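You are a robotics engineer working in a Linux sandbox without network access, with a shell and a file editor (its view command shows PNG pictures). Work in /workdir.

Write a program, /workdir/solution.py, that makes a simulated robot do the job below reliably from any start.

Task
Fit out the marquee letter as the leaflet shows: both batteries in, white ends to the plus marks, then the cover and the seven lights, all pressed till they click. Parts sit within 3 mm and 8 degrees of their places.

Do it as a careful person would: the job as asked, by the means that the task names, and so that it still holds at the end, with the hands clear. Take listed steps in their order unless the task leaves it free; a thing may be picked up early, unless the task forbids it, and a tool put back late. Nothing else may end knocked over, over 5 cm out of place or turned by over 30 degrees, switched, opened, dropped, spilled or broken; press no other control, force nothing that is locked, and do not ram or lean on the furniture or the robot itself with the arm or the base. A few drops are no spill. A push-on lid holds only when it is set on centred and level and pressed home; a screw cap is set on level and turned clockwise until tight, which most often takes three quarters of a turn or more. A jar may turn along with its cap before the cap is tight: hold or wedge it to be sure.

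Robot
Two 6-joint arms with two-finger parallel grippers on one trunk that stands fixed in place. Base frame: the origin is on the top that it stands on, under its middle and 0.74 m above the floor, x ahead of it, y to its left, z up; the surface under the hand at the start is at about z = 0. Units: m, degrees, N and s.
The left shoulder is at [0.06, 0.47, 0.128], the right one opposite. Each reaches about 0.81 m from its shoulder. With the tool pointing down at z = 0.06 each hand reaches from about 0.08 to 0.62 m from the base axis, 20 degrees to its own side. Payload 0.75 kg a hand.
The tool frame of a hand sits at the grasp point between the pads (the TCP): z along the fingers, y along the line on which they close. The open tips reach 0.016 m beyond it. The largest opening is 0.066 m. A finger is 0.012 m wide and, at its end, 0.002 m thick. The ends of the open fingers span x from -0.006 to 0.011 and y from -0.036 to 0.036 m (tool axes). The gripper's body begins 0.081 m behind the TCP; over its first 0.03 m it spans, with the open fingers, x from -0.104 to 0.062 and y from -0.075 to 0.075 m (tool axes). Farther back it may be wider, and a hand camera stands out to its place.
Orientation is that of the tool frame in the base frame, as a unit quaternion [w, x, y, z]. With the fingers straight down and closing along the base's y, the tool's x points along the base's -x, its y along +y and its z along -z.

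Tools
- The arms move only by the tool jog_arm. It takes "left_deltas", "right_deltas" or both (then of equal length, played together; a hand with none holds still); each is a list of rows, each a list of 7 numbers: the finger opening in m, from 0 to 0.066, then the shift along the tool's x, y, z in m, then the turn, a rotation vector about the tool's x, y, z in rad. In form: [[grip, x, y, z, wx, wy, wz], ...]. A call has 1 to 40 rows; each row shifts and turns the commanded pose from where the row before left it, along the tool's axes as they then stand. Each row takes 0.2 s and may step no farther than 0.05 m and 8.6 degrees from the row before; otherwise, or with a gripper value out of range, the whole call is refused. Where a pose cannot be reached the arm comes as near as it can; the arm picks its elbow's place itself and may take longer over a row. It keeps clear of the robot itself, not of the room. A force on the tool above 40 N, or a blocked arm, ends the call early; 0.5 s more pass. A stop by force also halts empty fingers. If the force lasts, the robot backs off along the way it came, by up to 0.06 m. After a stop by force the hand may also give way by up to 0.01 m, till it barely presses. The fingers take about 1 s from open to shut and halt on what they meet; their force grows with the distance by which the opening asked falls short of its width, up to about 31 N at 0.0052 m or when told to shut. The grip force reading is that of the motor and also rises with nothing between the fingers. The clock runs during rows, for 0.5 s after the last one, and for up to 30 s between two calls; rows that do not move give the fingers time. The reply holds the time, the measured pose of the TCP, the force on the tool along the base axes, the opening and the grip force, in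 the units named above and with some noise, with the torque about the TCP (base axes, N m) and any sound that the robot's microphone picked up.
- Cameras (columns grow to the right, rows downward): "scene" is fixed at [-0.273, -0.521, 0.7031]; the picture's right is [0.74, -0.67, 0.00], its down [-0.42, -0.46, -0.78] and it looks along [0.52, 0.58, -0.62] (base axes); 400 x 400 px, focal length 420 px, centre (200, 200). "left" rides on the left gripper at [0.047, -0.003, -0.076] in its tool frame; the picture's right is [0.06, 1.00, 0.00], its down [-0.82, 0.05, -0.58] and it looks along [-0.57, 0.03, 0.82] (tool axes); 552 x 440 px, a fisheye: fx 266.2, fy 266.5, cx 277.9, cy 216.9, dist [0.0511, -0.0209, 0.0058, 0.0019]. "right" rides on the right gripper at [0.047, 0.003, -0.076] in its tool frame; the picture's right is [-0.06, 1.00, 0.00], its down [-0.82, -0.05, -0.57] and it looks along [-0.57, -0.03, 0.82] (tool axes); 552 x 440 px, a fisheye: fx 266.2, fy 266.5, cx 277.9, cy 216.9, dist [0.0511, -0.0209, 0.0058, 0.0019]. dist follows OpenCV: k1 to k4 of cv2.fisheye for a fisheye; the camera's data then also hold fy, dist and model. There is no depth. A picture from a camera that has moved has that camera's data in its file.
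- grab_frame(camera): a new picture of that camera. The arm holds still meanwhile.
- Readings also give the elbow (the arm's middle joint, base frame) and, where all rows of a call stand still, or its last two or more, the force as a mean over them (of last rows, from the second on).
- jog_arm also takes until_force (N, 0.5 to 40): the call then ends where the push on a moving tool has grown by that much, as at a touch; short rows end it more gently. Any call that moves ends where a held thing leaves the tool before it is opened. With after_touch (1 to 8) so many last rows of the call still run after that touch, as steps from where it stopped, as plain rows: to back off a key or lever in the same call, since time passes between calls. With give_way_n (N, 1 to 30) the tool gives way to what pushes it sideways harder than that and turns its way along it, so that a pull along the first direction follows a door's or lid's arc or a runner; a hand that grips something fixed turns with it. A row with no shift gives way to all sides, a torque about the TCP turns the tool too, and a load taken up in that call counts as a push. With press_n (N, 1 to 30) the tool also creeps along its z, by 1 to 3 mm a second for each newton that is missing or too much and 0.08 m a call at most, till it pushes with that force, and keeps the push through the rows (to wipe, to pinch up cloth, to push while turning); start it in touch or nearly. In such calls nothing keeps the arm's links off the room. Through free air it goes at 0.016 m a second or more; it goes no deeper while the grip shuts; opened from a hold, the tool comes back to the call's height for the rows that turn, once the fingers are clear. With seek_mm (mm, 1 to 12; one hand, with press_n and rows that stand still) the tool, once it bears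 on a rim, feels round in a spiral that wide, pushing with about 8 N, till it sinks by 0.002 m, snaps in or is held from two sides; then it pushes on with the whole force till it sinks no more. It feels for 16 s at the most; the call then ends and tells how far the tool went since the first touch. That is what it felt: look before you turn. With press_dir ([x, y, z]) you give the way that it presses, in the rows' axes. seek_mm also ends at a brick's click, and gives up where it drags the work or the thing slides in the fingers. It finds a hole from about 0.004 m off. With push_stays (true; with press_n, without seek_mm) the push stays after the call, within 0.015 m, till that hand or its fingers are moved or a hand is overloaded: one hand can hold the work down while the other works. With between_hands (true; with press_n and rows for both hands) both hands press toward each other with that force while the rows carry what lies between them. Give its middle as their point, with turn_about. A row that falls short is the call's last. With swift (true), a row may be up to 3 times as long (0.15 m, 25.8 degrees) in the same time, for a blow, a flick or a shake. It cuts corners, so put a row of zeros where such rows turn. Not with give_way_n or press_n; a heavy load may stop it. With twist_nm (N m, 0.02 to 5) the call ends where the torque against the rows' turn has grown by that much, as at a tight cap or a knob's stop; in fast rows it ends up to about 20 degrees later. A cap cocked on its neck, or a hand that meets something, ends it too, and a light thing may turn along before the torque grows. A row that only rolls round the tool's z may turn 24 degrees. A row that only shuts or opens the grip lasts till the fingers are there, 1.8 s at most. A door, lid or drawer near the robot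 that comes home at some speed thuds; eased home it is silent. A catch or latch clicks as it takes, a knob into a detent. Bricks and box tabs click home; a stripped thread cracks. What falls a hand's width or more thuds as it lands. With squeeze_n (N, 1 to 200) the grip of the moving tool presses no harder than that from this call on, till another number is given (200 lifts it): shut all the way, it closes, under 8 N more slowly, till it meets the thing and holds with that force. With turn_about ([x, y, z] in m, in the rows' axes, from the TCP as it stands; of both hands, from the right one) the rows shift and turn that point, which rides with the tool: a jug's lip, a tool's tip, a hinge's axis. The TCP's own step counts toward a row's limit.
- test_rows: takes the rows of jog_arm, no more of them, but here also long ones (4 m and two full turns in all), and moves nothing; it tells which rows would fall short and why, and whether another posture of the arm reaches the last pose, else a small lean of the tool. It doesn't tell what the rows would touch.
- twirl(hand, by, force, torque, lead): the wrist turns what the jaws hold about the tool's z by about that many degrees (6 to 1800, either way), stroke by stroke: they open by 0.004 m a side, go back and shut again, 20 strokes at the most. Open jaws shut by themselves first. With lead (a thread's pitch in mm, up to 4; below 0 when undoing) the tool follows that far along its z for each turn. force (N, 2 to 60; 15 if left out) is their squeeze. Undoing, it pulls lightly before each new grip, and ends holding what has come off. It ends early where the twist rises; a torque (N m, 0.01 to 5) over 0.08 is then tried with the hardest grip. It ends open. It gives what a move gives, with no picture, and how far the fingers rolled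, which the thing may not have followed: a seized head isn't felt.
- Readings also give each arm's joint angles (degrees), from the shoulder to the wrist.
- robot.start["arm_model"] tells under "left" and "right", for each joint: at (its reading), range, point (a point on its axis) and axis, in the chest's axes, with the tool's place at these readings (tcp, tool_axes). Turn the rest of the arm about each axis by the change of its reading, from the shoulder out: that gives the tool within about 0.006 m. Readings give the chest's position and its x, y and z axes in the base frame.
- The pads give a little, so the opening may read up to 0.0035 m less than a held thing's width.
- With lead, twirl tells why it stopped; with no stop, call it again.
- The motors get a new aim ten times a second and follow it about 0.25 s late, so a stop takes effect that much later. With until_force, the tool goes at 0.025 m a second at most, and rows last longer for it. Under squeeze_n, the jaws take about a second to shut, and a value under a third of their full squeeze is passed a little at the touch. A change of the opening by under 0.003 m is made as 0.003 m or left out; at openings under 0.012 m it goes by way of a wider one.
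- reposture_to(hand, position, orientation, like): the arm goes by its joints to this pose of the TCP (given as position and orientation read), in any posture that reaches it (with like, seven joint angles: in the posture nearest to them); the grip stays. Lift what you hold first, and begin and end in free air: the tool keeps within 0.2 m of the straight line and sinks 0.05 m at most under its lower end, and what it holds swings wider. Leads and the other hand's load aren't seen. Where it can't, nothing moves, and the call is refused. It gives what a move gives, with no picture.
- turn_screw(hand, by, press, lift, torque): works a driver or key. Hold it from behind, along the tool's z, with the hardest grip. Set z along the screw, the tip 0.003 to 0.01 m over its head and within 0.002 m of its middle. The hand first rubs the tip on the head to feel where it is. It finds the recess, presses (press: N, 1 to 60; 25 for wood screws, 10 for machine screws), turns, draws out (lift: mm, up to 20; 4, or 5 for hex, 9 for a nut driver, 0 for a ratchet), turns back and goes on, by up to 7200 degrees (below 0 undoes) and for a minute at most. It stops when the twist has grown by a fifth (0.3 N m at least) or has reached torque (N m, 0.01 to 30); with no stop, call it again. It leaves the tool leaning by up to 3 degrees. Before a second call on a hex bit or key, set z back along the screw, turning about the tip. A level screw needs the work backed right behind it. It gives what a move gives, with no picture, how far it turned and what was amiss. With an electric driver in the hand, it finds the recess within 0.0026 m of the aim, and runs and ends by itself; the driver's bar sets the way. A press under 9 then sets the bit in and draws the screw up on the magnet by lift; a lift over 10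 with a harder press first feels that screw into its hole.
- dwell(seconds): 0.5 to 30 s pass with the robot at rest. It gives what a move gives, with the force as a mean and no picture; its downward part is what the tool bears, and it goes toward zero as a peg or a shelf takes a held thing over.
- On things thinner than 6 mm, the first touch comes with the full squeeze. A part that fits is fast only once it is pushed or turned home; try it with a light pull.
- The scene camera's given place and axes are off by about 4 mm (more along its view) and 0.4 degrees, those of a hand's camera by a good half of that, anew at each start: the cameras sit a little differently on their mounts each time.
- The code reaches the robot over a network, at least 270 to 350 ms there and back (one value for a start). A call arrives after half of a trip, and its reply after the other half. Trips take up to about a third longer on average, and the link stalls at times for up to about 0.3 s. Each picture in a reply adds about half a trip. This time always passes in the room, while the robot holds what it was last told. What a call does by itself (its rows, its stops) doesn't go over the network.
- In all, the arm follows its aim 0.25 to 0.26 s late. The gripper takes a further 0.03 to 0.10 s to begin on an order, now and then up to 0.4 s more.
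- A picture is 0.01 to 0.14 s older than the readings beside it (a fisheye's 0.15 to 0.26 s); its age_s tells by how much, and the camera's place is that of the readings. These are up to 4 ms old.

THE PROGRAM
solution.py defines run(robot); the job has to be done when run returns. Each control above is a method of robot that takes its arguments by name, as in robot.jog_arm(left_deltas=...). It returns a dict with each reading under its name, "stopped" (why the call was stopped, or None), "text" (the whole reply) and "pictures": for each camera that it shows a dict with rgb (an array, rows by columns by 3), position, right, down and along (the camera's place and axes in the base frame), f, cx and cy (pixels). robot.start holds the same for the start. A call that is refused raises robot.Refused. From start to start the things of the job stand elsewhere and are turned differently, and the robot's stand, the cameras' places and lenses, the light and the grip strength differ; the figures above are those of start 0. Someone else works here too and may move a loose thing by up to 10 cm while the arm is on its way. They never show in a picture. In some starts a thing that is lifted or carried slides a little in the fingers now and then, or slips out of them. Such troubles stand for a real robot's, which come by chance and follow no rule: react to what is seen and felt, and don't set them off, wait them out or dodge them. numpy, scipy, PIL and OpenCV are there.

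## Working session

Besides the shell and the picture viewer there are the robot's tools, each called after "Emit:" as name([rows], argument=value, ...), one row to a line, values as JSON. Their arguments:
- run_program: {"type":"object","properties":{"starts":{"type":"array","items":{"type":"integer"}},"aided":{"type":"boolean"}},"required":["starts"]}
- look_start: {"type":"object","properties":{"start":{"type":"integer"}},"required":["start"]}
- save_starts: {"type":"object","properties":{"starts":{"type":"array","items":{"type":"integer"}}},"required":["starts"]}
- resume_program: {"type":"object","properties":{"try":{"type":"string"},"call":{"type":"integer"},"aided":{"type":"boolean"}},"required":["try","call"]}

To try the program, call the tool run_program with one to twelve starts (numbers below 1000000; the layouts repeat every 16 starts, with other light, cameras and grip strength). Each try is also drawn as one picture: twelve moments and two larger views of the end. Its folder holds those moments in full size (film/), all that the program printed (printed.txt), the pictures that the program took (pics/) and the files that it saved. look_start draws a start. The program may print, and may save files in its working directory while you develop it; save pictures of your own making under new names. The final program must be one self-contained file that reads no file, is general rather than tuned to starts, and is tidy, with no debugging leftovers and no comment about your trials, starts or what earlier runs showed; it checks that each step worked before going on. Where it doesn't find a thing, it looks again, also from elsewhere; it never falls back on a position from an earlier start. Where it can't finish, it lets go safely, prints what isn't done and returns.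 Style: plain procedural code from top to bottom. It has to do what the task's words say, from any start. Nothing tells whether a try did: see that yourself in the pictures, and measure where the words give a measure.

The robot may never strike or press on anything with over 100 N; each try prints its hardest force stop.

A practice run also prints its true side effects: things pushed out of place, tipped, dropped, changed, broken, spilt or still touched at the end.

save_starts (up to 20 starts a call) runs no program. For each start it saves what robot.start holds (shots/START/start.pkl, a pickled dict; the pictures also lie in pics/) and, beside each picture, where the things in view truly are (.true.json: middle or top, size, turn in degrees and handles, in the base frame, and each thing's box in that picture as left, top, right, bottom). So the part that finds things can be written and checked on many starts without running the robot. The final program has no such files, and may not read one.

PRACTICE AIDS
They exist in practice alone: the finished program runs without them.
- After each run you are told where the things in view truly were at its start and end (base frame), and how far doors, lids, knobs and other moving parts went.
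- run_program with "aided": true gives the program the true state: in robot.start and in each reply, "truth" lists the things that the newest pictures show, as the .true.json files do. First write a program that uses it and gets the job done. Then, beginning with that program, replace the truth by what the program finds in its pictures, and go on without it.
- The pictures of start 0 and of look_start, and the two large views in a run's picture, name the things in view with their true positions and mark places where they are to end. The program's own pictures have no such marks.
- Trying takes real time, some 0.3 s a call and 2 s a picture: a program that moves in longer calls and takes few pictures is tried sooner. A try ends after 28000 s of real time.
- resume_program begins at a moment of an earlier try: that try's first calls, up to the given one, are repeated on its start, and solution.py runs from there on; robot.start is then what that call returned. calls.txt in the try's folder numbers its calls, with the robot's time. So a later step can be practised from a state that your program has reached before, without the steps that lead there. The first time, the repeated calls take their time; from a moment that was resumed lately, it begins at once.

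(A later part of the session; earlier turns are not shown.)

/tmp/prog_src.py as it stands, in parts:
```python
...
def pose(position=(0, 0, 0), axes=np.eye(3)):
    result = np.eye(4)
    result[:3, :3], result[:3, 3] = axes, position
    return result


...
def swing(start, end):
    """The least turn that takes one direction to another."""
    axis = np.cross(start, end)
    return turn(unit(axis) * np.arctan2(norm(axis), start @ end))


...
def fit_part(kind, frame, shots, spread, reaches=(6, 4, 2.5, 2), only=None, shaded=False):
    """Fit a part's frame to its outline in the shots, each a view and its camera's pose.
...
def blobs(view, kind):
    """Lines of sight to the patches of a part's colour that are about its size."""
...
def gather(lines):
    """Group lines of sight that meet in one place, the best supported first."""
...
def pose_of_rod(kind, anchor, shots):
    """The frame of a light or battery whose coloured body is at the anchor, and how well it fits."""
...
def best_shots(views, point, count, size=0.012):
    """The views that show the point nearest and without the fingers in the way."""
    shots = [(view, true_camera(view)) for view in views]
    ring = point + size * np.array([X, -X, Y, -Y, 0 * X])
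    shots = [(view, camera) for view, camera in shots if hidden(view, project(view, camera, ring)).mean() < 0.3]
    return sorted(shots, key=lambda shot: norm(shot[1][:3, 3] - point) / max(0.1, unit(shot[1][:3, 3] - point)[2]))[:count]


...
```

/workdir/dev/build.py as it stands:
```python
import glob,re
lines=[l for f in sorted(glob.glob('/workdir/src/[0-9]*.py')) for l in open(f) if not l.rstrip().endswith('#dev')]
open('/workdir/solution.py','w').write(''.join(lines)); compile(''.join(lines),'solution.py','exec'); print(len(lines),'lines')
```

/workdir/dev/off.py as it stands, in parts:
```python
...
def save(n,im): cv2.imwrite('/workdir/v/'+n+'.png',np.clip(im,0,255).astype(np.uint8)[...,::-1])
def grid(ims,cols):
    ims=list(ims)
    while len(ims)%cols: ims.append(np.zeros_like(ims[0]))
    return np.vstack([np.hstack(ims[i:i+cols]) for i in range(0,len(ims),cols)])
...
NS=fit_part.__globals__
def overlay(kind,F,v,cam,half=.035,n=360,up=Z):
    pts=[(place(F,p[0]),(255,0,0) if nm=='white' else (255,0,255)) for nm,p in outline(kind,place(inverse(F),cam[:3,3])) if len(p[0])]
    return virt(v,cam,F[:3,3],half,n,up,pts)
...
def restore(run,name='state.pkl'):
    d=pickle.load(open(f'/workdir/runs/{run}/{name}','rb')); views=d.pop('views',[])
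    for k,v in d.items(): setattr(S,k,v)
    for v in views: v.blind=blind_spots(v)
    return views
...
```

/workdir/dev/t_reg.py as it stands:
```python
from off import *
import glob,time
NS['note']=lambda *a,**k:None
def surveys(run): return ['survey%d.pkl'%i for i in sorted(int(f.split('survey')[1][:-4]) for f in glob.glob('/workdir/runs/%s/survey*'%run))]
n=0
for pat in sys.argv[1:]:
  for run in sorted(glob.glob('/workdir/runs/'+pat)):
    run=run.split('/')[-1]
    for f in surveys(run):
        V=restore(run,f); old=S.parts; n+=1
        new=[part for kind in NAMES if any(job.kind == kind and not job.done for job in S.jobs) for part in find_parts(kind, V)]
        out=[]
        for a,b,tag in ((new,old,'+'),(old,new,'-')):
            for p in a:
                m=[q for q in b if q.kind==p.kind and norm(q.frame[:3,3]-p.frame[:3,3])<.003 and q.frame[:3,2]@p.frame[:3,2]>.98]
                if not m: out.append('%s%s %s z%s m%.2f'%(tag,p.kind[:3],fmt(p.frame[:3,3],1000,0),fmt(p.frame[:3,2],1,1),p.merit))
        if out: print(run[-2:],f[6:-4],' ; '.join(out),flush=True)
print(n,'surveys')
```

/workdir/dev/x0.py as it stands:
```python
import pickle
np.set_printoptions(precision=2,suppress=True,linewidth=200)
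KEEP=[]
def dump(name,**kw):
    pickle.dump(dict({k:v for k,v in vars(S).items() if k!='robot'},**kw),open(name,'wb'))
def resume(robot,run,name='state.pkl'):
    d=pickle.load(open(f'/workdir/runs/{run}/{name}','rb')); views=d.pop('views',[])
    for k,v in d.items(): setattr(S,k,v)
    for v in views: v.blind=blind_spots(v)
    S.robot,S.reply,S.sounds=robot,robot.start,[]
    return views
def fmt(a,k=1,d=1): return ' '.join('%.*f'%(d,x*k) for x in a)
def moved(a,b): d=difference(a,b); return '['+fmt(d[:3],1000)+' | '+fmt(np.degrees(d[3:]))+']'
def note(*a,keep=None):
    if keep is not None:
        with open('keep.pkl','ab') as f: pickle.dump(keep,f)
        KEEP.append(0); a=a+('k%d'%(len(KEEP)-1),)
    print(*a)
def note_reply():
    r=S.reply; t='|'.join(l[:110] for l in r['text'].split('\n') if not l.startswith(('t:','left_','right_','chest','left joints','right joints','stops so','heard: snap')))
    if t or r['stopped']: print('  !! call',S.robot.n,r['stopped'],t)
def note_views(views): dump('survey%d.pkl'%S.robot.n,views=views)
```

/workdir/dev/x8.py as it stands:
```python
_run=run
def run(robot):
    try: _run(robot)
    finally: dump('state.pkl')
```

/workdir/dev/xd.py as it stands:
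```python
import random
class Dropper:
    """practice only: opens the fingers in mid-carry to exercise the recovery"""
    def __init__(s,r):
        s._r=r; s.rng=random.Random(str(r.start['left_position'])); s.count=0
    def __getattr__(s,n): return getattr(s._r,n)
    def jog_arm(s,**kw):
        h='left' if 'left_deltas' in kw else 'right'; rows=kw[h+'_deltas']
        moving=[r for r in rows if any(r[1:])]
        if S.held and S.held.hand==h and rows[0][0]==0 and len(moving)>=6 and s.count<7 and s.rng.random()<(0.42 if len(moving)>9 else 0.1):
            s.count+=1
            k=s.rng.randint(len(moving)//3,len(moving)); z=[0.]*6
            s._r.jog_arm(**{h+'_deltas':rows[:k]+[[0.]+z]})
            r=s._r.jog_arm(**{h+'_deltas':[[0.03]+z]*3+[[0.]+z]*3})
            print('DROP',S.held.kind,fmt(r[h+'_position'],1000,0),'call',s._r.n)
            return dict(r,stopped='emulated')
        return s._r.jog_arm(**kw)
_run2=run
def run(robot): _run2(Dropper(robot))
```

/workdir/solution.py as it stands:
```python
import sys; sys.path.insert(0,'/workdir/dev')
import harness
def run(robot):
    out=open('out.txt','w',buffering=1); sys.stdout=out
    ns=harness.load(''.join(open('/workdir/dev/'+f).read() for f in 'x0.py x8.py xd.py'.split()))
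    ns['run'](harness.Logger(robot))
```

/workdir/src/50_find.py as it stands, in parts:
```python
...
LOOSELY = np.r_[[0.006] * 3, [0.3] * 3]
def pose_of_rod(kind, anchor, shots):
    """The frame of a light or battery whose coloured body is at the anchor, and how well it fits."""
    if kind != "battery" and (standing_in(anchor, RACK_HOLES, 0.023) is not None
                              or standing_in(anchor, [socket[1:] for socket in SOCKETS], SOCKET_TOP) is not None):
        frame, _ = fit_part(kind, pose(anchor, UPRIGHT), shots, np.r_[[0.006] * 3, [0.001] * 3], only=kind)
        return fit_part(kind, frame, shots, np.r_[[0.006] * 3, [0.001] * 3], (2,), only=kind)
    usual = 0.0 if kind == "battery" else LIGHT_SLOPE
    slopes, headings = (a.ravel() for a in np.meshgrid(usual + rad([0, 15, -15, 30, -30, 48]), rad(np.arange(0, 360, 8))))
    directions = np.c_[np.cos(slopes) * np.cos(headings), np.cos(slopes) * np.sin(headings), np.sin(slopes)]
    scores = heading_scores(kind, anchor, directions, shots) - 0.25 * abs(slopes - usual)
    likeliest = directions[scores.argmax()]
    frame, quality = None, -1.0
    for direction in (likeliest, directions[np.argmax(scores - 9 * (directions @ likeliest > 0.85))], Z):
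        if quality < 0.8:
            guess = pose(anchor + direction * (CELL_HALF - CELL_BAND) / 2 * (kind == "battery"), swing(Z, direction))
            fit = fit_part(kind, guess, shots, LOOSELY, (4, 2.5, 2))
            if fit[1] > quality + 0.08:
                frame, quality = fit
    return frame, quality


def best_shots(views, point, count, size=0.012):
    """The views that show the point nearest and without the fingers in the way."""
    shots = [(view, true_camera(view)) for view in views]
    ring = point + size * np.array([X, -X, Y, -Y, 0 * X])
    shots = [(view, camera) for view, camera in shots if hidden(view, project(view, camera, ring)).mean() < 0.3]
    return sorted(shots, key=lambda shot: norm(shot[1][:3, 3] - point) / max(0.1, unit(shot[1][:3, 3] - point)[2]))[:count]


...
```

```bash
cd /workdir && python - <<'E'
p='src/50_find.py'
s=open(p).read()
old=s[s.index("    frame, quality = None, -1.0\n    for direction in (likeliest"):s.index("def best_shots")]
new='''    frame, quality = None, -1.0
    for direction in (likeliest, directions[np.argmax(scores - 9 * (directions @ likeliest > 0.85))], Z):
        guess = pose(anchor + direction * (CELL_HALF - CELL_BAND) / 2 * (kind == "battery"), swing(Z, direction))
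        fit = fit_part(kind, guess, shots, LOOSELY, (4, 2.5, 2))
        if fit[1] > quality + 0.08:
            frame, quality = fit
    return frame, quality


'''
s=s.replace(old,new)
open(p,'w').write(s)
E
(time python dev/t_reg.py '022*' > /tmp/r22.txt 2>&1 &  python dev/t_reg.py '023*' > /tmp/r23.txt 2>&1 & python dev/t_reg.py '024*' > /tmp/r24.txt 2>&1; wait); cat /tmp/r22.txt /tmp/r23.txt /tmp/r24.txt; nproc
```

```text
9 surveys
66 281 +yel 239 -156 23 z0.8 0.2 -0.6 m2.20 ; -yel 239 -156 23 z1.0 0.2 -0.2 m2.54
22 surveys
65 166 +cov 235 36 58 z0.2 0.2 1.0 m0.46
67 559 +yel 287 3 23 z-0.0 0.0 1.0 m2.76
67 640 +yel 287 4 23 z0.0 -0.0 1.0 m2.71
67 768 +yel 287 3 23 z-0.0 0.0 1.0 m2.67
67 798 +yel 287 3 24 z0.0 -0.0 1.0 m2.92
67 828 +yel 287 3 23 z0.0 -0.0 1.0 m2.82
67 858 +yel 287 3 23 z-0.0 -0.0 1.0 m2.77
67 888 +yel 287 3 23 z-0.1 -0.1 1.0 m2.85
67 918 +yel 287 3 23 z-0.0 0.0 1.0 m2.93
67 948 +yel 287 3 22 z0.0 -0.0 1.0 m2.41
67 978 +yel 287 3 23 z0.0 -0.0 1.0 m2.79
67 1008 +yel 287 3 23 z-0.0 0.0 1.0 m2.90
76 425 +yel 295 47 46 z-0.0 0.0 1.0 m2.48
76 472 +yel 296 47 46 z-0.0 -0.0 1.0 m2.36
76 553 +yel 282 30 47 z-0.7 -0.6 0.4 m2.00 ; -yel 281 30 47 z-0.6 -0.7 -0.2 m2.52
52 surveys
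2
real	0m50.497s
user	0m31.333s
sys	0m0.421s
```

```bash
cd /workdir && cat dev/off.py | head -80; ls runs | tail -20
```

```text
import sys,os; sys.path.insert(0,'/workdir/dev')
import harness, pickle, cv2, numpy as np
os.chdir('/tmp'); globals().update({k:v for k,v in harness.load(open('/workdir/dev/x0.py').read()).items() if not k.startswith('__')})
np.set_printoptions(precision=2,suppress=True,linewidth=200)
def save(n,im): cv2.imwrite('/workdir/v/'+n+'.png',np.clip(im,0,255).astype(np.uint8)[...,::-1])
def grid(ims,cols):
    ims=list(ims)
    while len(ims)%cols: ims.append(np.zeros_like(ims[0]))
    return np.vstack([np.hstack(ims[i:i+cols]) for i in range(0,len(ims),cols)])
def virt(v,cam,c,half,n=400,up=Z,pts=()):
    """a virtual pinhole view centred on c"""
    z=unit(c-cam[:3,3]); x=unit(np.cross(z,up)); y=np.cross(z,x); s=np.linspace(-half,half,n)
    P=c+s[None,:,None]*x+s[:,None,None]*y; uv=project(v,cam,P).astype(np.float32)
    im=np.ascontiguousarray(cv2.remap(v.rgb,uv[...,0],uv[...,1],cv2.INTER_CUBIC))
    for Q,col in pts:
        d=np.asarray(Q)-cam[:3,3]; d=d/(d@z)[:,None]*norm(c-cam[:3,3])+cam[:3,3]-c
        for a,b in zip(d@x,d@y): cv2.circle(im,(int(round((a/half+1)*(n-1)/2)),int(round((b/half+1)*(n-1)/2))),1,col,-1)
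    return im
import harness as _h
NS=fit_part.__globals__
def overlay(kind,F,v,cam,half=.035,n=360,up=Z):
    pts=[(place(F,p[0]),(255,0,0) if nm=='white' else (255,0,255)) for nm,p in outline(kind,place(inverse(F),cam[:3,3])) if len(p[0])]
    return virt(v,cam,F[:3,3],half,n,up,pts)
def resid(kind,F,shots):
    out={}
    for v,cam in shots:
        for i,(nm,(p,inw,t)) in enumerate(outline(kind,place(inverse(F),cam[:3,3]))):
            if not len(p): continue
            P=place(F,p); u,nn=image_normals(v,cam,P,inw@F[:3,:3].T,t@F[:3,:3].T); o,f=find_edges(v,nm,u,nn,2.5,3.5)
            out.setdefault(i,[]).extend((-o*norm(P-cam[:3,3],axis=1)/266*1000)[f])
    return {i:(len(a),round(float(np.median(a)),2),round(float(np.std(a)),2)) for i,a in out.items() if len(a)}
def restore(run,name='state.pkl'):
    d=pickle.load(open(f'/workdir/runs/{run}/{name}','rb')); views=d.pop('views',[])
    for k,v in d.items(): setattr(S,k,v)
    for v in views: v.blind=blind_spots(v)
    return views
def kept(run):
    f=open(f'/workdir/runs/{run}/keep.pkl','rb'); out=[]
    while True:
        try: out.append(pickle.load(f))
        except EOFError: return out
def sheet(run,ids,name='a',half=.03,n=300,cols=4):
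    K=kept(run); ims=[]
    for i in ids:
        v,cam,kind,F=K[i][:4]; im=overlay(kind,F,v,cam,.05 if kind=='cover' else half,n,up=-cam[:3,1]); cv2.putText(im,'k%d'%i,(3,14),0,.5,(255,255,0),1); ims.append(im)
    save(name,grid(ims,cols))
022_start52
022_start53
023_start54
023_start55
023_start56
023_start57
023_start58
023_start59
023_start60
023_start61
023_start62
023_start63
023_start66
023_start68
024_start64
024_start65
024_start67
024_start69
024_start71
024_start76
```

```bash
cd /workdir && cat > dev/a.py <<'E'
from off import *
NS['note']=lambda *a,**k:None
ims=[]
for run,f,pos in (('023_start66','survey281.pkl',(.239,-.156,.023)),('024_start76','survey553.pkl',(.282,.030,.047))):
    V=restore(run,f); old=min(S.parts,key=lambda p:norm(p.frame[:3,3]-pos))
    for anchor,group in gather([l for v in V for l in blobs(v,'yellow')]):
        if norm(anchor-pos)<.015:
            shots=best_shots([l.view for l in group],anchor,4)
            F,q=pose_of_rod('yellow',anchor,shots)
            print(run,anchor*1000,len(group),len(shots),q,F[:3,2],old.frame[:3,2], [id(s[0])%10000 for s in shots])
            print('refit old',fit_part('yellow',old.frame,shots,LOOSELY,(4,2.5,2))[1])
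            for v,c in shots: ims.append(overlay('yellow',F,v,c,.035,260,up=-c[:3,1]))
            for v,c in shots: ims.append(overlay('yellow',old.frame,v,c,.035,260,up=-c[:3,1]))
save('a',grid(ims,4))
E
python dev/a.py
```

```text
023_start66 [ 239.27 -157.02   23.6 ] 6 4 0.7342995169082126 [ 0.79  0.21 -0.58] [ 0.95  0.24 -0.19] [2832, 1008, 3264, 4128]
refit old 0.7511737089201878
024_start76 [282.46  30.18  47.72] 10 4 0.6666666666666666 [-0.7  -0.59  0.41] [-0.62 -0.74 -0.24] [9808, 9472, 9760, 8848]
refit old 0.7589285714285714
```

View /workdir/v/a.png

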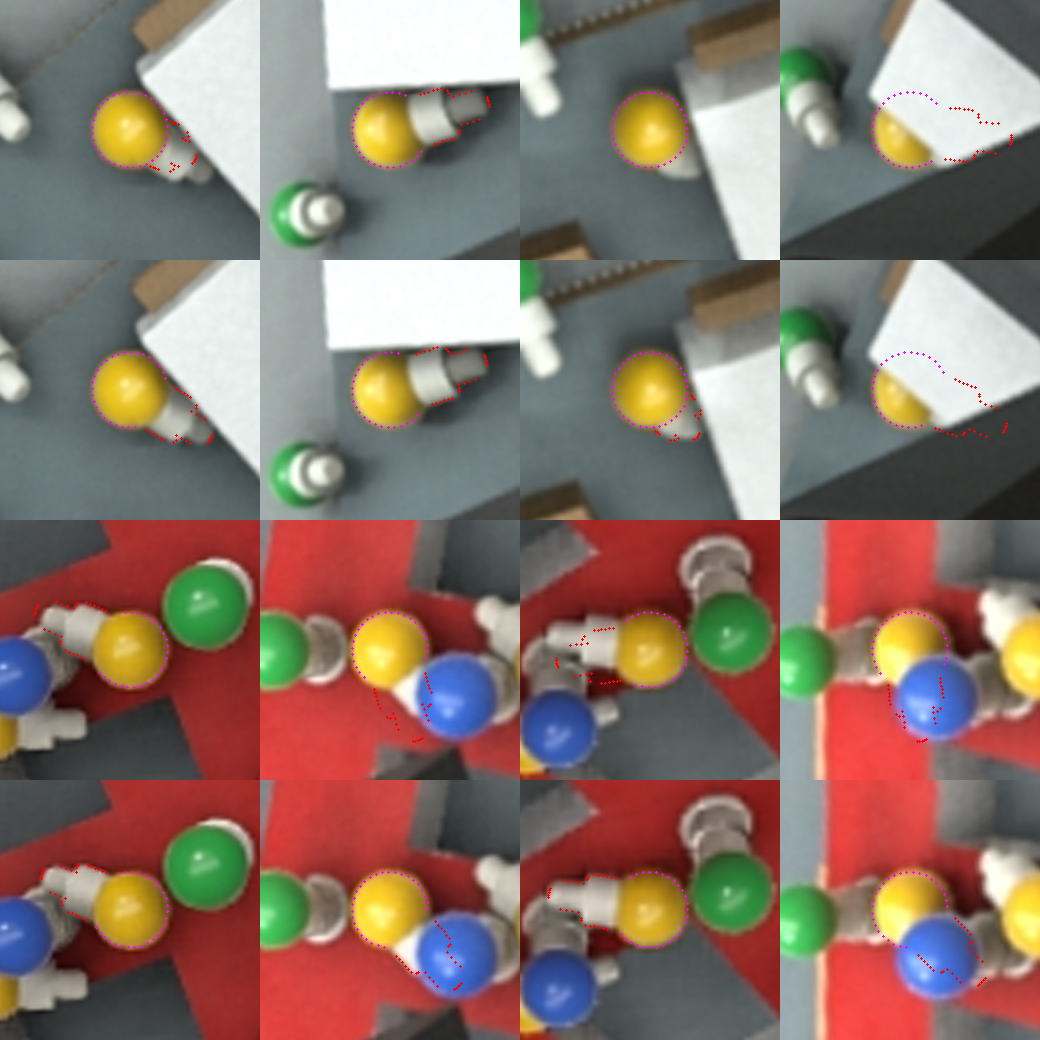

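```bash
cd /workdir && python - <<'E'
p='src/50_find.py'
s=open(p).read()
old=s[s.index("    likeliest = directions[scores.argmax()]"):s.index("def best_shots")]
new='''    frame, quality, lying = None, -1.0, directions[np.argmax(scores - 9 * (slopes != usual))]
    scores -= 9 * (directions @ lying > 0.95)
    other = directions[scores.argmax()]
    for direction in (lying, other, directions[np.argmax(scores - 9 * (directions @ other > 0.85))], Z):
        guess = pose(anchor + direction * (CELL_HALF - CELL_BAND) / 2 * (kind == "battery"), swing(Z, direction))
        fit = fit_part(kind, guess, shots, LOOSELY, (4, 2.5, 2))
        if fit[1] > quality + 0.08:
            frame, quality = fit
    return frame, quality


'''
s=s.replace(old,new)
open(p,'w').write(s)
E
(time python dev/t_reg.py '022*' '023*' > /tmp/r22.txt 2>&1 &  python dev/t_reg.py '024*' > /tmp/r24.txt 2>&1; wait); cat /tmp/r22.txt /tmp/r24.txt
```

```text
31 surveys
65 166 +cov 235 36 58 z0.2 0.2 1.0 m0.46
67 559 +yel 287 3 23 z-0.0 0.0 1.0 m2.76
67 640 +yel 287 4 23 z0.0 -0.0 1.0 m2.71
67 768 +yel 287 3 23 z-0.0 0.0 1.0 m2.67
67 798 +yel 287 3 24 z0.0 -0.0 1.0 m2.92
67 828 +yel 287 3 23 z0.0 -0.0 1.0 m2.82
67 858 +yel 287 3 23 z-0.0 -0.0 1.0 m2.77
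67 888 +yel 287 3 23 z-0.1 -0.1 1.0 m2.85
67 918 +yel 287 3 23 z-0.0 0.0 1.0 m2.93
67 948 +yel 287 3 22 z0.0 -0.0 1.0 m2.41
67 978 +yel 287 3 23 z0.0 -0.0 1.0 m2.79
67 1008 +yel 287 3 23 z-0.0 0.0 1.0 m2.90
76 425 +yel 295 47 46 z-0.0 0.0 1.0 m2.48
76 472 +yel 296 47 46 z-0.0 -0.0 1.0 m2.36
52 surveys
real	1m40.176s
user	1m38.649s
sys	0m0.663s
```

```bash
cd /workdir && python dev/build.py && python dev/lint.py; grep -n "note\|truth\|#dev\|open(" solution.py
```

```text
1663 lines
unused ['run']
read_pose undefined set() unread set() shadows {'y', 'x'}
straight undefined set() unread set() shadows {'i'}
sample undefined set() unread set() shadows {'i'}
blind_spots undefined set() unread set() shadows {'outline', 'y', 'x'}
find_edges undefined set() unread set() shadows {'i'}
spot_letter undefined set() unread set() shadows {'y', 'i', 'x'}
chosen undefined set() unread set() shadows {'outline'}
cover_outline undefined set() unread {'kind'} shadows set()
ground undefined set() unread set() shadows {'y', 'x'}
part_rods undefined set() unread set() shadows {'y'}
hand_balls undefined set() unread set() shadows {'y', 'i', 'x'}
room_distance undefined set() unread set() shadows {'y', 'x'}
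room_rods undefined set() unread set() shadows {'y', 'x'}
by_joints undefined set() unread set() shadows {'i'}
standing_in undefined set() unread set() shadows {'y', 'x'}
meet_letter undefined set() unread set() shadows {'y', 'x'}
holds undefined set() unread set() shadows {'x'}
resting_frames undefined set() unread set() shadows {'y', 'x'}
see_in_hand undefined set() unread set() shadows {'x'}
list_jobs undefined set() unread set() shadows {'y', 'x'}
S set() longest 144
```

Emit:
run_program(starts=[80,81,82,83,84,85,86,87,88,89,90,91])

```text
start 80: the program ran to its end; ended at 907 s after 486 calls; force stops 0; side effects: none; picture: runs/025_start80/film.png
truly, at the start (base frame, m): purple battery middle [0.223, 0.185, 0.022], turned -90.0 degrees; purple battery middle [0.247, 0.244, 0.018], turned 170.0 degrees; battery cover middle [0.332, 0.213, 0.021], turned 61.0 degrees; yellow globe light middle [0.169, -0.155, 0.02], turned 167.0 degrees; yellow globe light middle [0.345, -0.12, 0.02], turned 72.0 degrees; yellow globe light middle [0.14, -0.206, 0.009], turned 127.0 degrees; yellow globe light middle [0.138, -0.28, 0.009], turned -144.0 degrees; green globe light middle [0.321, -0.223, 0.02], turned -3.0 degrees; green globe light middle [0.344, -0.291, 0.02], turned -33.0 degrees; blue globe light middle [0.279, -0.167, 0.032], turned -90.0 degrees; red marquee letter middle [0.292, 0.0, 0.034], turned -90.0 degrees; marquee work board middle [0.293, 0.0, 0.012], turned -90.0 degrees; marquee leaflet middle [0.555, 0.008, 0.133], turned -89.0 degrees
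truly, at the end (base frame, m): battery cover middle [0.21, 0.0, 0.06], turned 91.0 degrees; yellow globe light middle [0.266, 0.053, 0.055], turned -101.0 degrees; yellow globe light middle [0.386, -0.052, 0.056], turned -117.0 degrees; yellow globe light middle [0.266, -0.052, 0.056], turned -106.0 degrees; yellow globe light middle [0.386, 0.054, 0.055], turned 165.0 degrees; green globe light middle [0.327, -0.052, 0.055], turned -134.0 degrees; green globe light middle [0.326, 0.053, 0.055], turned -138.0 degrees; blue globe light middle [0.326, 0.001, 0.055], turned -142.0 degrees
all parts are fitted

start 81: the program ran to its end; ended at 894 s after 475 calls; force stops 0; side effects: none; picture: runs/025_start81/film.png
truly, at the start (base frame, m): purple battery middle [0.288, 0.248, 0.018], turned 97.0 degrees; purple battery middle [0.287, 0.13, 0.018], turned -113.0 degrees; battery cover middle [0.358, 0.214, 0.021], turned 39.0 degrees; yellow globe light middle [0.315, -0.26, 0.02], turned 83.0 degrees; yellow globe light middle [0.319, -0.169, 0.02], turned -136.0 degrees; yellow globe light middle [0.235, -0.218, 0.032], turned -90.0 degrees; yellow globe light middle [0.132, -0.29, 0.009], turned 171.0 degrees; green globe light middle [0.367, -0.273, 0.02], turned 116.0 degrees; green globe light middle [0.182, -0.174, 0.02], turned 71.0 degrees; blue globe light middle [0.38, -0.124, 0.02], turned 46.0 degrees; red marquee letter middle [0.292, 0.0, 0.034], turned -90.0 degrees; marquee work board middle [0.293, 0.0, 0.012], turned -90.0 degrees; marquee leaflet middle [0.575, -0.084, 0.133], turned -93.0 degrees
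truly, at the end (base frame, m): battery cover middle [0.209, 0.0, 0.06], turned -90.0 degrees; yellow globe light middle [0.265, 0.053, 0.055], turned -154.0 degrees; yellow globe light middle [0.265, -0.053, 0.055], turned -85.0 degrees; yellow globe light middle [0.386, 0.053, 0.055], turned -22.0 degrees; yellow globe light middle [0.385, -0.053, 0.055], turned -175.0 degrees; green globe light middle [0.325, -0.053, 0.055], turned -104.0 degrees; green globe light middle [0.326, 0.053, 0.055], turned -106.0 degrees; blue globe light middle [0.325, 0.0, 0.055], turned -78.0 degrees
all parts are fitted

start 82: the program ran to its end; ended at 1113 s after 561 calls; force stops 0; side effects: none; picture: runs/025_start82/film.png
truly, at the start (base frame, m): purple battery middle [0.188, 0.187, 0.007], turned -100.0 degrees; purple battery middle [0.337, 0.087, 0.018], turned 68.0 degrees; battery cover middle [0.412, 0.108, 0.021], turned 31.0 degrees; yellow globe light middle [0.243, -0.151, 0.02], turned -86.0 degrees; yellow globe light middle [0.329, -0.251, 0.032], turned -90.0 degrees; yellow globe light middle [0.254, -0.253, 0.02], turned 142.0 degrees; yellow globe light middle [0.176, -0.298, 0.009], turned -141.0 degrees; green globe light middle [0.201, -0.179, 0.015], turned 164.0 degrees; green globe light middle [0.231, -0.227, 0.02], turned 7.0 degrees; blue globe light middle [0.366, -0.209, 0.02], turned 149.0 degrees; red marquee letter middle [0.342, -0.05, 0.034], turned -90.0 degrees; marquee work board middle [0.343, -0.05, 0.012], turned -90.0 degrees; marquee leaflet middle [0.617, -0.023, 0.133], turned -94.0 degrees
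truly, at the end (base frame, m): battery cover middle [0.26, -0.05, 0.06], turned 90.0 degrees; yellow globe light middle [0.316, -0.103, 0.055], turned 28.0 degrees; yellow globe light middle [0.436, 0.003, 0.055], turned 2.0 degrees; yellow globe light middle [0.436, -0.103, 0.055], turned -151.0 degrees; yellow globe light middle [0.316, 0.003, 0.055], turned -18.0 degrees; green globe light middle [0.377, -0.103, 0.055], turned -134.0 degrees; green globe light middle [0.376, 0.003, 0.055], turned -104.0 degrees; blue globe light middle [0.376, -0.05, 0.055], turned -115.0 degrees
the green light did not stay where it was laid
no yellow light could be gripped where it lay
all parts are fitted

start 83: the program ran to its end; ended at 1009 s after 547 calls; force stops 0; side effects: none; picture: runs/025_start83/film.png
truly, at the start (base frame, m): purple battery middle [0.16, 0.246, 0.018], turned -112.0 degrees; purple battery middle [0.215, 0.218, 0.018], turned -157.0 degrees; battery cover middle [0.36, 0.192, 0.021], turned 158.0 degrees; yellow globe light middle [0.205, -0.187, 0.02], turned -139.0 degrees; yellow globe light middle [0.344, -0.223, 0.02], turned -107.0 degrees; yellow globe light middle [0.201, -0.227, 0.02], turned -17.0 degrees; yellow globe light middle [0.132, -0.256, 0.009], turned -168.0 degrees; green globe light middle [0.277, -0.287, 0.02], turned -66.0 degrees; green globe light middle [0.279, -0.235, 0.032], turned -90.0 degrees; blue globe light middle [0.278, -0.122, 0.02], turned 34.0 degrees; red marquee letter middle [0.292, 0.0, 0.034], turned -90.0 degrees; marquee work board middle [0.293, 0.0, 0.012], turned -90.0 degrees; marquee leaflet middle [0.556, 0.073, 0.133], turned -89.0 degrees
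truly, at the end (base frame, m): battery cover middle [0.21, -0.001, 0.06], turned 90.0 degrees; yellow globe light middle [0.267, -0.053, 0.055], turned -96.0 degrees; yellow globe light middle [0.386, -0.054, 0.055], turned -86.0 degrees; yellow globe light middle [0.387, 0.053, 0.055], turned -123.0 degrees; yellow globe light middle [0.267, 0.052, 0.056], turned -105.0 degrees; green globe light middle [0.326, -0.053, 0.055], turned -86.0 degrees; green globe light middle [0.326, 0.052, 0.055], turned 10.0 degrees; blue globe light middle [0.326, -0.001, 0.055], turned -112.0 degrees
all parts are fitted

start 84: the program ran to its end; ended at 1082 s after 575 calls; force stops 0; side effects: none; picture: runs/025_start84/film.png
truly, at the start (base frame, m): purple battery middle [0.152, 0.274, 0.018], turned -166.0 degrees; purple battery middle [0.212, 0.281, 0.018], turned -80.0 degrees; battery cover middle [0.324, 0.207, 0.021], turned -16.0 degrees; yellow globe light middle [0.174, -0.074, 0.02], turned -101.0 degrees; yellow globe light middle [0.349, -0.089, 0.02], turned -91.0 degrees; yellow globe light middle [0.185, -0.168, 0.032], turned -90.0 degrees; yellow globe light middle [0.167, -0.277, 0.009], turned -68.0 degrees; green globe light middle [0.263, -0.188, 0.021], turned -160.0 degrees; green globe light middle [0.305, -0.261, 0.012], turned -53.0 degrees; blue globe light middle [0.308, -0.137, 0.02], turned -35.0 degrees; marquee leaflet middle [0.513, 0.049, 0.133], turned -92.0 degrees; red marquee letter middle [0.242, 0.05, 0.034], turned -90.0 degrees; marquee work board middle [0.243, 0.05, 0.012], turned -90.0 degrees
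truly, at the end (base frame, m): battery cover middle [0.16, 0.05, 0.06], turned -90.0 degrees; yellow globe light middle [0.216, -0.003, 0.055], turned -64.0 degrees; yellow globe light middle [0.335, -0.003, 0.055], turned -134.0 degrees; yellow globe light middle [0.336, 0.103, 0.055], turned -9.0 degrees; yellow globe light middle [0.216, 0.103, 0.055], turned -120.0 degrees; green globe light middle [0.276, 0.103, 0.055], turned -96.0 degrees; green globe light middle [0.276, -0.003, 0.055], turned 163.0 degrees; blue globe light middle [0.276, 0.05, 0.055], turned -106.0 degrees
all parts are fitted

start 85: the program ran to its end; ended at 883 s after 458 calls; force stops 0; side effects: none; picture: runs/025_start85/film.png
truly, at the start (base frame, m): purple battery middle [0.078, 0.177, 0.007], turned 90.0 degrees; purple battery middle [0.251, 0.192, 0.018], turned 43.0 degrees; battery cover middle [0.369, 0.112, 0.021], turned -136.0 degrees; yellow globe light middle [0.235, -0.2, 0.032], turned -90.0 degrees; yellow globe light middle [0.305, -0.168, 0.02], turned -155.0 degrees; yellow globe light middle [0.139, -0.237, 0.009], turned -178.0 degrees; yellow globe light middle [0.212, -0.401, 0.009], turned -32.0 degrees; green globe light middle [0.265, -0.335, 0.02], turned 95.0 degrees; green globe light middle [0.184, -0.22, 0.02], turned -91.0 degrees; blue globe light middle [0.374, -0.196, 0.02], turned -38.0 degrees; red marquee letter middle [0.292, -0.05, 0.034], turned -90.0 degrees; marquee work board middle [0.293, -0.05, 0.012], turned -90.0 degrees; marquee leaflet middle [0.57, -0.014, 0.133], turned -86.0 degrees
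truly, at the end (base frame, m): battery cover middle [0.211, -0.05, 0.06], turned 90.0 degrees; yellow globe light middle [0.386, 0.003, 0.055], turned -5.0 degrees; yellow globe light middle [0.387, -0.103, 0.056], turned -145.0 degrees; yellow globe light middle [0.267, -0.103, 0.055], turned 14.0 degrees; yellow globe light middle [0.266, 0.002, 0.055], turned -32.0 degrees; green globe light middle [0.326, 0.003, 0.055], turned -115.0 degrees; green globe light middle [0.327, -0.103, 0.055], turned -127.0 degrees; blue globe light middle [0.327, -0.05, 0.055], turned -135.0 degrees
all parts are fitted

start 86: the program ran to its end; ended at 821 s after 429 calls; force stops 0; side effects: none; picture: runs/025_start86/film.png
truly, at the start (base frame, m): purple battery middle [0.11, 0.243, 0.007], turned 38.0 degrees; purple battery middle [0.233, 0.199, 0.018], turned -145.0 degrees; battery cover middle [0.386, 0.12, 0.021], turned -58.0 degrees; yellow globe light middle [0.235, -0.2, 0.032], turned -90.0 degrees; yellow globe light middle [0.344, -0.257, 0.02], turned -2.0 degrees; yellow globe light middle [0.198, -0.231, 0.02], turned 73.0 degrees; yellow globe light middle [0.222, -0.398, 0.009], turned -124.0 degrees; green globe light middle [0.235, -0.234, 0.032], turned -90.0 degrees; green globe light middle [0.265, -0.379, 0.009], turned -139.0 degrees; blue globe light middle [0.377, -0.179, 0.02], turned 51.0 degrees; red marquee letter middle [0.292, -0.05, 0.034], turned -90.0 degrees; marquee work board middle [0.293, -0.05, 0.012], turned -90.0 degrees; marquee leaflet middle [0.554, -0.014, 0.133], turned -94.0 degrees
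truly, at the end (base frame, m): battery cover middle [0.211, -0.049, 0.06], turned -90.0 degrees; yellow globe light middle [0.387, 0.004, 0.055], turned -32.0 degrees; yellow globe light middle [0.267, -0.101, 0.056], turned -113.0 degrees; yellow globe light middle [0.387, -0.102, 0.055], turned -92.0 degrees; yellow globe light middle [0.267, 0.004, 0.055], turned -156.0 degrees; green globe light middle [0.327, 0.004, 0.056], turned -119.0 degrees; green globe light middle [0.327, -0.102, 0.055], turned -146.0 degrees; blue globe light middle [0.327, -0.049, 0.055], turned -130.0 degrees
all parts are fitted

start 87: the program ran to its end; ended at 997 s after 506 calls; force stops 0; side effects: none; picture: runs/025_start87/film.png
truly, at the start (base frame, m): purple battery middle [0.11, 0.18, 0.018], turned -124.0 degrees; purple battery middle [0.224, 0.171, 0.018], turned 3.0 degrees; battery cover middle [0.317, 0.142, 0.021], turned -78.0 degrees; yellow globe light middle [0.3, -0.275, 0.02], turned -94.0 degrees; yellow globe light middle [0.136, -0.272, 0.02], turned -156.0 degrees; yellow globe light middle [0.197, -0.395, 0.009], turned -74.0 degrees; green globe light middle [0.278, -0.322, 0.02], turned 3.0 degrees; green globe light middle [0.184, -0.172, 0.02], turned 24.0 degrees; blue globe light middle [0.32, -0.168, 0.02], turned 84.0 degrees; marquee work board middle [0.243, -0.05, 0.012], turned -90.0 degrees; marquee leaflet middle [0.501, 0.003, 0.133], turned -90.0 degrees; red marquee letter middle [0.242, -0.05, 0.034], turned -90.0 degrees
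truly, at the end (base frame, m): battery cover middle [0.16, -0.051, 0.06], turned -90.0 degrees; yellow globe light middle [0.216, 0.003, 0.056], turned -92.0 degrees; yellow globe light middle [0.335, -0.103, 0.056], turned -85.0 degrees; yellow globe light middle [0.336, 0.003, 0.055], turned -105.0 degrees; yellow globe light middle [0.216, -0.104, 0.055], turned 125.0 degrees; green globe light middle [0.276, 0.003, 0.055], turned -145.0 degrees; green globe light middle [0.276, -0.103, 0.055], turned 155.0 degrees; blue globe light middle [0.276, -0.05, 0.055], turned -106.0 degrees
the yellow light did not stay where it was laid
all parts are fitted

start 88: the program ran to its end; ended at 804 s after 423 calls; force stops 0; side effects: none; picture: runs/025_start88/film.png
truly, at the start (base frame, m): purple battery middle [0.147, 0.288, 0.018], turned -118.0 degrees; purple battery middle [0.218, 0.235, 0.022], turned -90.0 degrees; battery cover middle [0.299, 0.256, 0.021], turned 22.0 degrees; yellow globe light middle [0.146, -0.105, 0.02], turned 134.0 degrees; yellow globe light middle [0.308, -0.142, 0.02], turned 61.0 degrees; yellow globe light middle [0.081, -0.167, 0.009], turned -147.0 degrees; yellow globe light middle [0.097, -0.22, 0.012], turned -135.0 degrees; green globe light middle [0.292, -0.292, 0.009], turned -131.0 degrees; green globe light middle [0.314, -0.202, 0.02], turned 59.0 degrees; blue globe light middle [0.292, -0.082, 0.02], turned 180.0 degrees; red marquee letter middle [0.242, 0.05, 0.034], turned -90.0 degrees; marquee leaflet middle [0.514, -0.034, 0.133], turned -94.0 degrees; marquee work board middle [0.243, 0.05, 0.012], turned -90.0 degrees
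truly, at the end (base frame, m): battery cover middle [0.16, 0.05, 0.06], turned -90.0 degrees; yellow globe light middle [0.336, -0.003, 0.055], turned -84.0 degrees; yellow globe light middle [0.336, 0.103, 0.055], turned -116.0 degrees; yellow globe light middle [0.216, 0.103, 0.055], turned -96.0 degrees; yellow globe light middle [0.216, -0.004, 0.056], turned -143.0 degrees; green globe light middle [0.276, -0.003, 0.055], turned 175.0 degrees; green globe light middle [0.276, 0.103, 0.055], turned -92.0 degrees; blue globe light middle [0.277, 0.05, 0.055], turned -154.0 degrees
all parts are fitted

start 89: the program ran to its end; ended at 917 s after 486 calls; force stops 0; side effects: none; picture: runs/025_start89/film.png
truly, at the start (base frame, m): purple battery middle [0.223, 0.285, 0.022], turned -90.0 degrees; purple battery middle [0.282, 0.337, 0.018], turned 11.0 degrees; battery cover middle [0.328, 0.242, 0.021], turned -171.0 degrees; yellow globe light middle [0.308, -0.138, 0.02], turned -56.0 degrees; yellow globe light middle [0.314, -0.04, 0.02], turned -106.0 degrees; yellow globe light middle [0.126, -0.11, 0.009], turned -138.0 degrees; yellow globe light middle [0.221, -0.282, 0.009], turned 117.0 degrees; green globe light middle [0.188, -0.073, 0.02], turned 149.0 degrees; green globe light middle [0.302, -0.171, 0.02], turned 162.0 degrees; blue globe light middle [0.392, -0.054, 0.02], turned -127.0 degrees; red marquee letter middle [0.292, 0.1, 0.034], turned -90.0 degrees; marquee work board middle [0.293, 0.1, 0.012], turned -90.0 degrees; marquee leaflet middle [0.581, 0.145, 0.133], turned -91.0 degrees
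truly, at the end (base frame, m): battery cover middle [0.21, 0.101, 0.06], turned 90.0 degrees; yellow globe light middle [0.265, 0.048, 0.056], turned -77.0 degrees; yellow globe light middle [0.385, 0.048, 0.055], turned -87.0 degrees; yellow globe light middle [0.266, 0.154, 0.056], turned -138.0 degrees; yellow globe light middle [0.385, 0.153, 0.056], turned -164.0 degrees; green globe light middle [0.326, 0.154, 0.055], turned -126.0 degrees; green globe light middle [0.326, 0.048, 0.055], turned -144.0 degrees; blue globe light middle [0.325, 0.1, 0.057], turned 85.0 degrees; red marquee letter middle [0.292, 0.101, 0.034], turned -90.0 degrees; marquee work board middle [0.293, 0.1, 0.012], turned -90.0 degrees
the green light did not stay where it was laid
all parts are fitted

start 90: the program ran to its end; ended at 802 s after 434 calls; force stops 0; side effects: none; picture: runs/025_start90/film.png
truly, at the start (base frame, m): purple battery middle [0.222, 0.248, 0.018], turned -111.0 degrees; purple battery middle [0.286, 0.214, 0.018], turned -72.0 degrees; battery cover middle [0.375, 0.216, 0.021], turned -101.0 degrees; yellow globe light middle [0.141, -0.103, 0.009], turned -63.0 degrees; yellow globe light middle [0.389, -0.218, 0.02], turned -1.0 degrees; yellow globe light middle [0.178, -0.194, 0.02], turned 130.0 degrees; yellow globe light middle [0.132, -0.247, 0.009], turned -145.0 degrees; green globe light middle [0.336, -0.24, 0.02], turned 17.0 degrees; green globe light middle [0.323, -0.295, 0.02], turned 135.0 degrees; blue globe light middle [0.382, -0.163, 0.02], turned 80.0 degrees; red marquee letter middle [0.292, 0.0, 0.034], turned -90.0 degrees; marquee work board middle [0.293, 0.0, 0.012], turned -90.0 degrees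; marquee leaflet middle [0.56, -0.083, 0.133], turned -87.0 degrees
truly, at the end (base frame, m): battery cover middle [0.211, 0.001, 0.06], turned -90.0 degrees; yellow globe light middle [0.267, 0.054, 0.055], turned 97.0 degrees; yellow globe light middle [0.387, 0.054, 0.055], turned -85.0 degrees; yellow globe light middle [0.387, -0.052, 0.055], turned -84.0 degrees; yellow globe light middle [0.267, -0.053, 0.056], turned 3.0 degrees; green globe light middle [0.327, 0.054, 0.055], turned -96.0 degrees; green globe light middle [0.327, -0.052, 0.055], turned -108.0 degrees; blue globe light middle [0.327, 0.001, 0.055], turned -83.0 degrees
all parts are fitted

start 91: the program ran to its end; ended at 2006 s after 1152 calls; force stops 6, the hardest at 42 N; side effects: none; picture: runs/025_start91/film.png
truly, at the start (base frame, m): purple battery middle [0.173, 0.185, 0.022], turned -90.0 degrees; purple battery middle [0.233, 0.211, 0.018], turned -50.0 degrees; battery cover middle [0.331, 0.174, 0.021], turned 66.0 degrees; yellow globe light middle [0.121, -0.15, 0.02], turned 135.0 degrees; yellow globe light middle [0.273, -0.153, 0.02], turned -69.0 degrees; yellow globe light middle [0.132, -0.217, 0.02], turned -178.0 degrees; yellow globe light middle [0.19, -0.353, 0.009], turned -79.0 degrees; green globe light middle [0.302, -0.237, 0.02], turned -88.0 degrees; green globe light middle [0.294, -0.354, 0.009], turned 53.0 degrees; blue globe light middle [0.328, -0.127, 0.02], turned 68.0 degrees; red marquee letter middle [0.242, 0.0, 0.034], turned -90.0 degrees; marquee work board middle [0.243, 0.0, 0.012], turned -90.0 degrees; marquee leaflet middle [0.516, 0.06, 0.133], turned -92.0 degrees
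truly, at the end (base frame, m): purple battery middle [0.157, -0.065, 0.055], turned -90.0 degrees; purple battery middle [0.181, -0.065, 0.06], turned -88.0 degrees; battery cover middle [0.332, 0.165, 0.021], turned -150.0 degrees; yellow globe light middle [0.275, -0.178, 0.02], turned -91.0 degrees; yellow globe light middle [0.135, -0.232, 0.02], turned -163.0 degrees; yellow globe light middle [0.19, -0.353, 0.009], turned -79.0 degrees; green globe light middle [0.313, -0.261, 0.02], turned -65.0 degrees; green globe light middle [0.294, -0.354, 0.009], turned 53.0 degrees; blue globe light middle [0.338, -0.152, 0.02], turned -48.0 degrees
a part was heard to come loose
the left hand was stopped in a push
the cover did not stay where it was laid
the left hand was stopped in a push
the left hand was stopped in a push
the left hand was stopped in a push
the cover did not stay where it was laid
the left hand was stopped in a push
the left hand was stopped in a push
the cover did not stay where it was laid
a part was heard to come loose
a part was heard to come loose
a part was heard to come loose
the cover would not go in
not fitted: cover, blue light, green light, green light, yellow light, yellow light, yellow light, yellow light
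```

View /workdir/runs/025_start91/film.png

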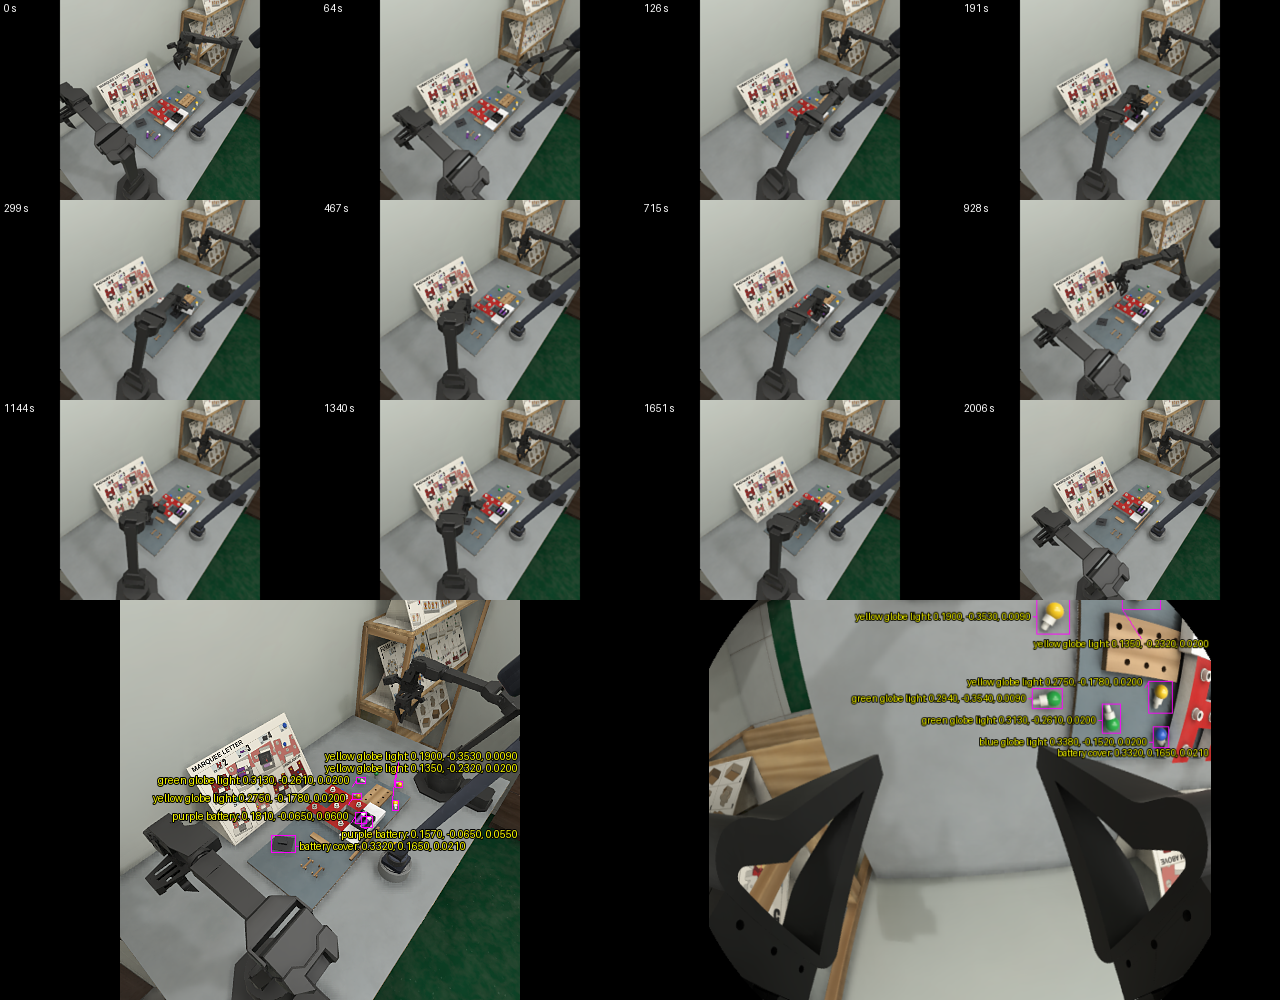

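```bash
cd /workdir && ls runs/025_start91 runs/025_start91/film; ls runs/025_start91/pics | wc -l; head -c 1500 runs/025_start91/calls.txt; grep -n -i "snap\|pop\|stop\|heard" runs/025_start91/calls.txt | head -40
```

```text
runs/025_start91:
calls.txt
film
film.png
pics
printed.txt
solution.py

runs/025_start91/film:
00_0s.png
01_64s.png
02_126s.png
03_191s.png
04_299s.png
05_467s.png
06_715s.png
07_928s.png
08_1144s.png
09_1340s.png
10_1651s.png
11_2006s.png
478
1 1.7 s jog_arm
2 4.2 s jog_arm
3 4.5 s grab_frame
4 8.7 s jog_arm
5 9.0 s grab_frame
6 17.2 s jog_arm
7 17.6 s grab_frame
8 23.6 s jog_arm
9 23.9 s grab_frame
10 33.0 s jog_arm
11 36.4 s jog_arm
12 36.8 s grab_frame
13 40.7 s jog_arm
14 41.0 s grab_frame
15 50.1 s jog_arm
16 51.3 s jog_arm
17 51.6 s grab_frame
18 56.7 s jog_arm
19 57.0 s grab_frame
20 63.7 s jog_arm
21 64.0 s grab_frame
22 67.7 s jog_arm
23 68.0 s grab_frame
24 70.4 s jog_arm
25 70.7 s grab_frame
26 73.4 s jog_arm
27 73.7 s grab_frame
28 75.9 s jog_arm
29 76.3 s grab_frame
30 78.9 s jog_arm
31 79.2 s grab_frame
32 84.0 s jog_arm
33 89.5 s jog_arm
34 89.8 s grab_frame
35 94.1 s jog_arm
36 94.4 s grab_frame
37 102.7 s jog_arm
38 103.0 s grab_frame
39 109.1 s jog_arm
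40 109.4 s grab_frame
41 118.6 s jog_arm
42 122.0 s jog_arm
43 122.3 s grab_frame
44 126.0 s jog_arm
45 126.3 s grab_frame
46 135.5 s jog_arm
47 136.7 s jog_arm
48 137.0 s grab_frame
49 141.7 s jog_arm
50 142.0 s grab_frame
51 147.7 s jog_arm
52 148.0 s grab_frame
53 151.7 s jog_arm
54 152.0 s grab_frame
55 154.6 s jog_arm
56 154.8 s grab_frame
57 157.5 s jog_arm
58 157.8 s grab_frame
59 160.5 s jog_arm
60 160.8 s grab_frame
61 163.5 s jog_arm
62 163.8 s grab_frame
63 171.6 s jog_arm
64 172.0 s grab_frame
65 173.7 s jog_arm
66 175.2 s jog_arm
67 176.6 s jog_arm
68 178.0 s jog_arm
69 179.4 s jog_arm
70 180.8 s jog_arm
71 182.7 s jog_arm
72 185.3 s jog_arm
73 185.6 s grab_frame
74 188.6 s jog_arm
75 188.9 s grab_frame
76 190.9 s jog_arm
77 192.3 s jo
```

```bash
cd /workdir && ls runs/025_start91/pics | head -100 | tr '\n' ' '; python - <<'E'
import cv2,numpy as np,glob
fs=sorted(glob.glob('/workdir/runs/025_start91/film/*.png'))
ims=[cv2.imread(f) for f in fs]; print(ims[0].shape)
sel=[0,2,3,4,5,11]
out=[cv2.resize(ims[i][130:330,110:330],None,fx=2.2,fy=2.2,interpolation=cv2.INTER_CUBIC) for i in sel]
cv2.imwrite('/workdir/v/a.png',np.vstack([np.hstack(out[:3]),np.hstack(out[3:])]))
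E
```

```text
000_left.json 000_left.png 000_right.json 000_right.png 000_scene.json 000_scene.png 003_right.json 003_right.png 006_right.json 006_right.png 009_right.json 009_right.png 012_right.json 012_right.png 016_right.json 016_right.png 019_right.json 019_right.png 023_right.json 023_right.png 026_right.json 026_right.png 029_right.json 029_right.png 031_right.json 031_right.png 034_right.json 034_right.png 036_right.json 036_right.png 039_right.json 039_right.png 041_right.json 041_right.png 046_left.json 046_left.png 048_left.json 048_left.png 051_left.json 051_left.png 054_left.json 054_left.png 058_left.json 058_left.png 061_left.json 061_left.png 065_left.json 065_left.png 067_left.json 067_left.png 070_left.json 070_left.png 072_left.json 072_left.png 074_left.json 074_left.png 077_left.json 077_left.png 079_left.json 079_left.png 081_left.json 081_left.png 084_left.json 084_left.png 094_left.json 094_left.png 096_left.json 096_left.png 1002_left.json 1002_left.png 1005_left.json 1005_left.png 1033_left.json 1033_left.png 1036_left.json 1036_left.png 1062_left.json 1062_left.png 1075_left.json 1075_left.png 1078_right.json 1078_right.png 1080_right.json 1080_right.png 1082_right.json 1082_right.png 1084_right.json 1084_right.png 1086_right.json 1086_right.png 1088_right.json 1088_right.png 1090_right.json 1090_right.png 1093_left.json 1093_left.png 1095_left.json 1095_left.png 1097_left.json 1097_left.png (400, 640, 3)
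```

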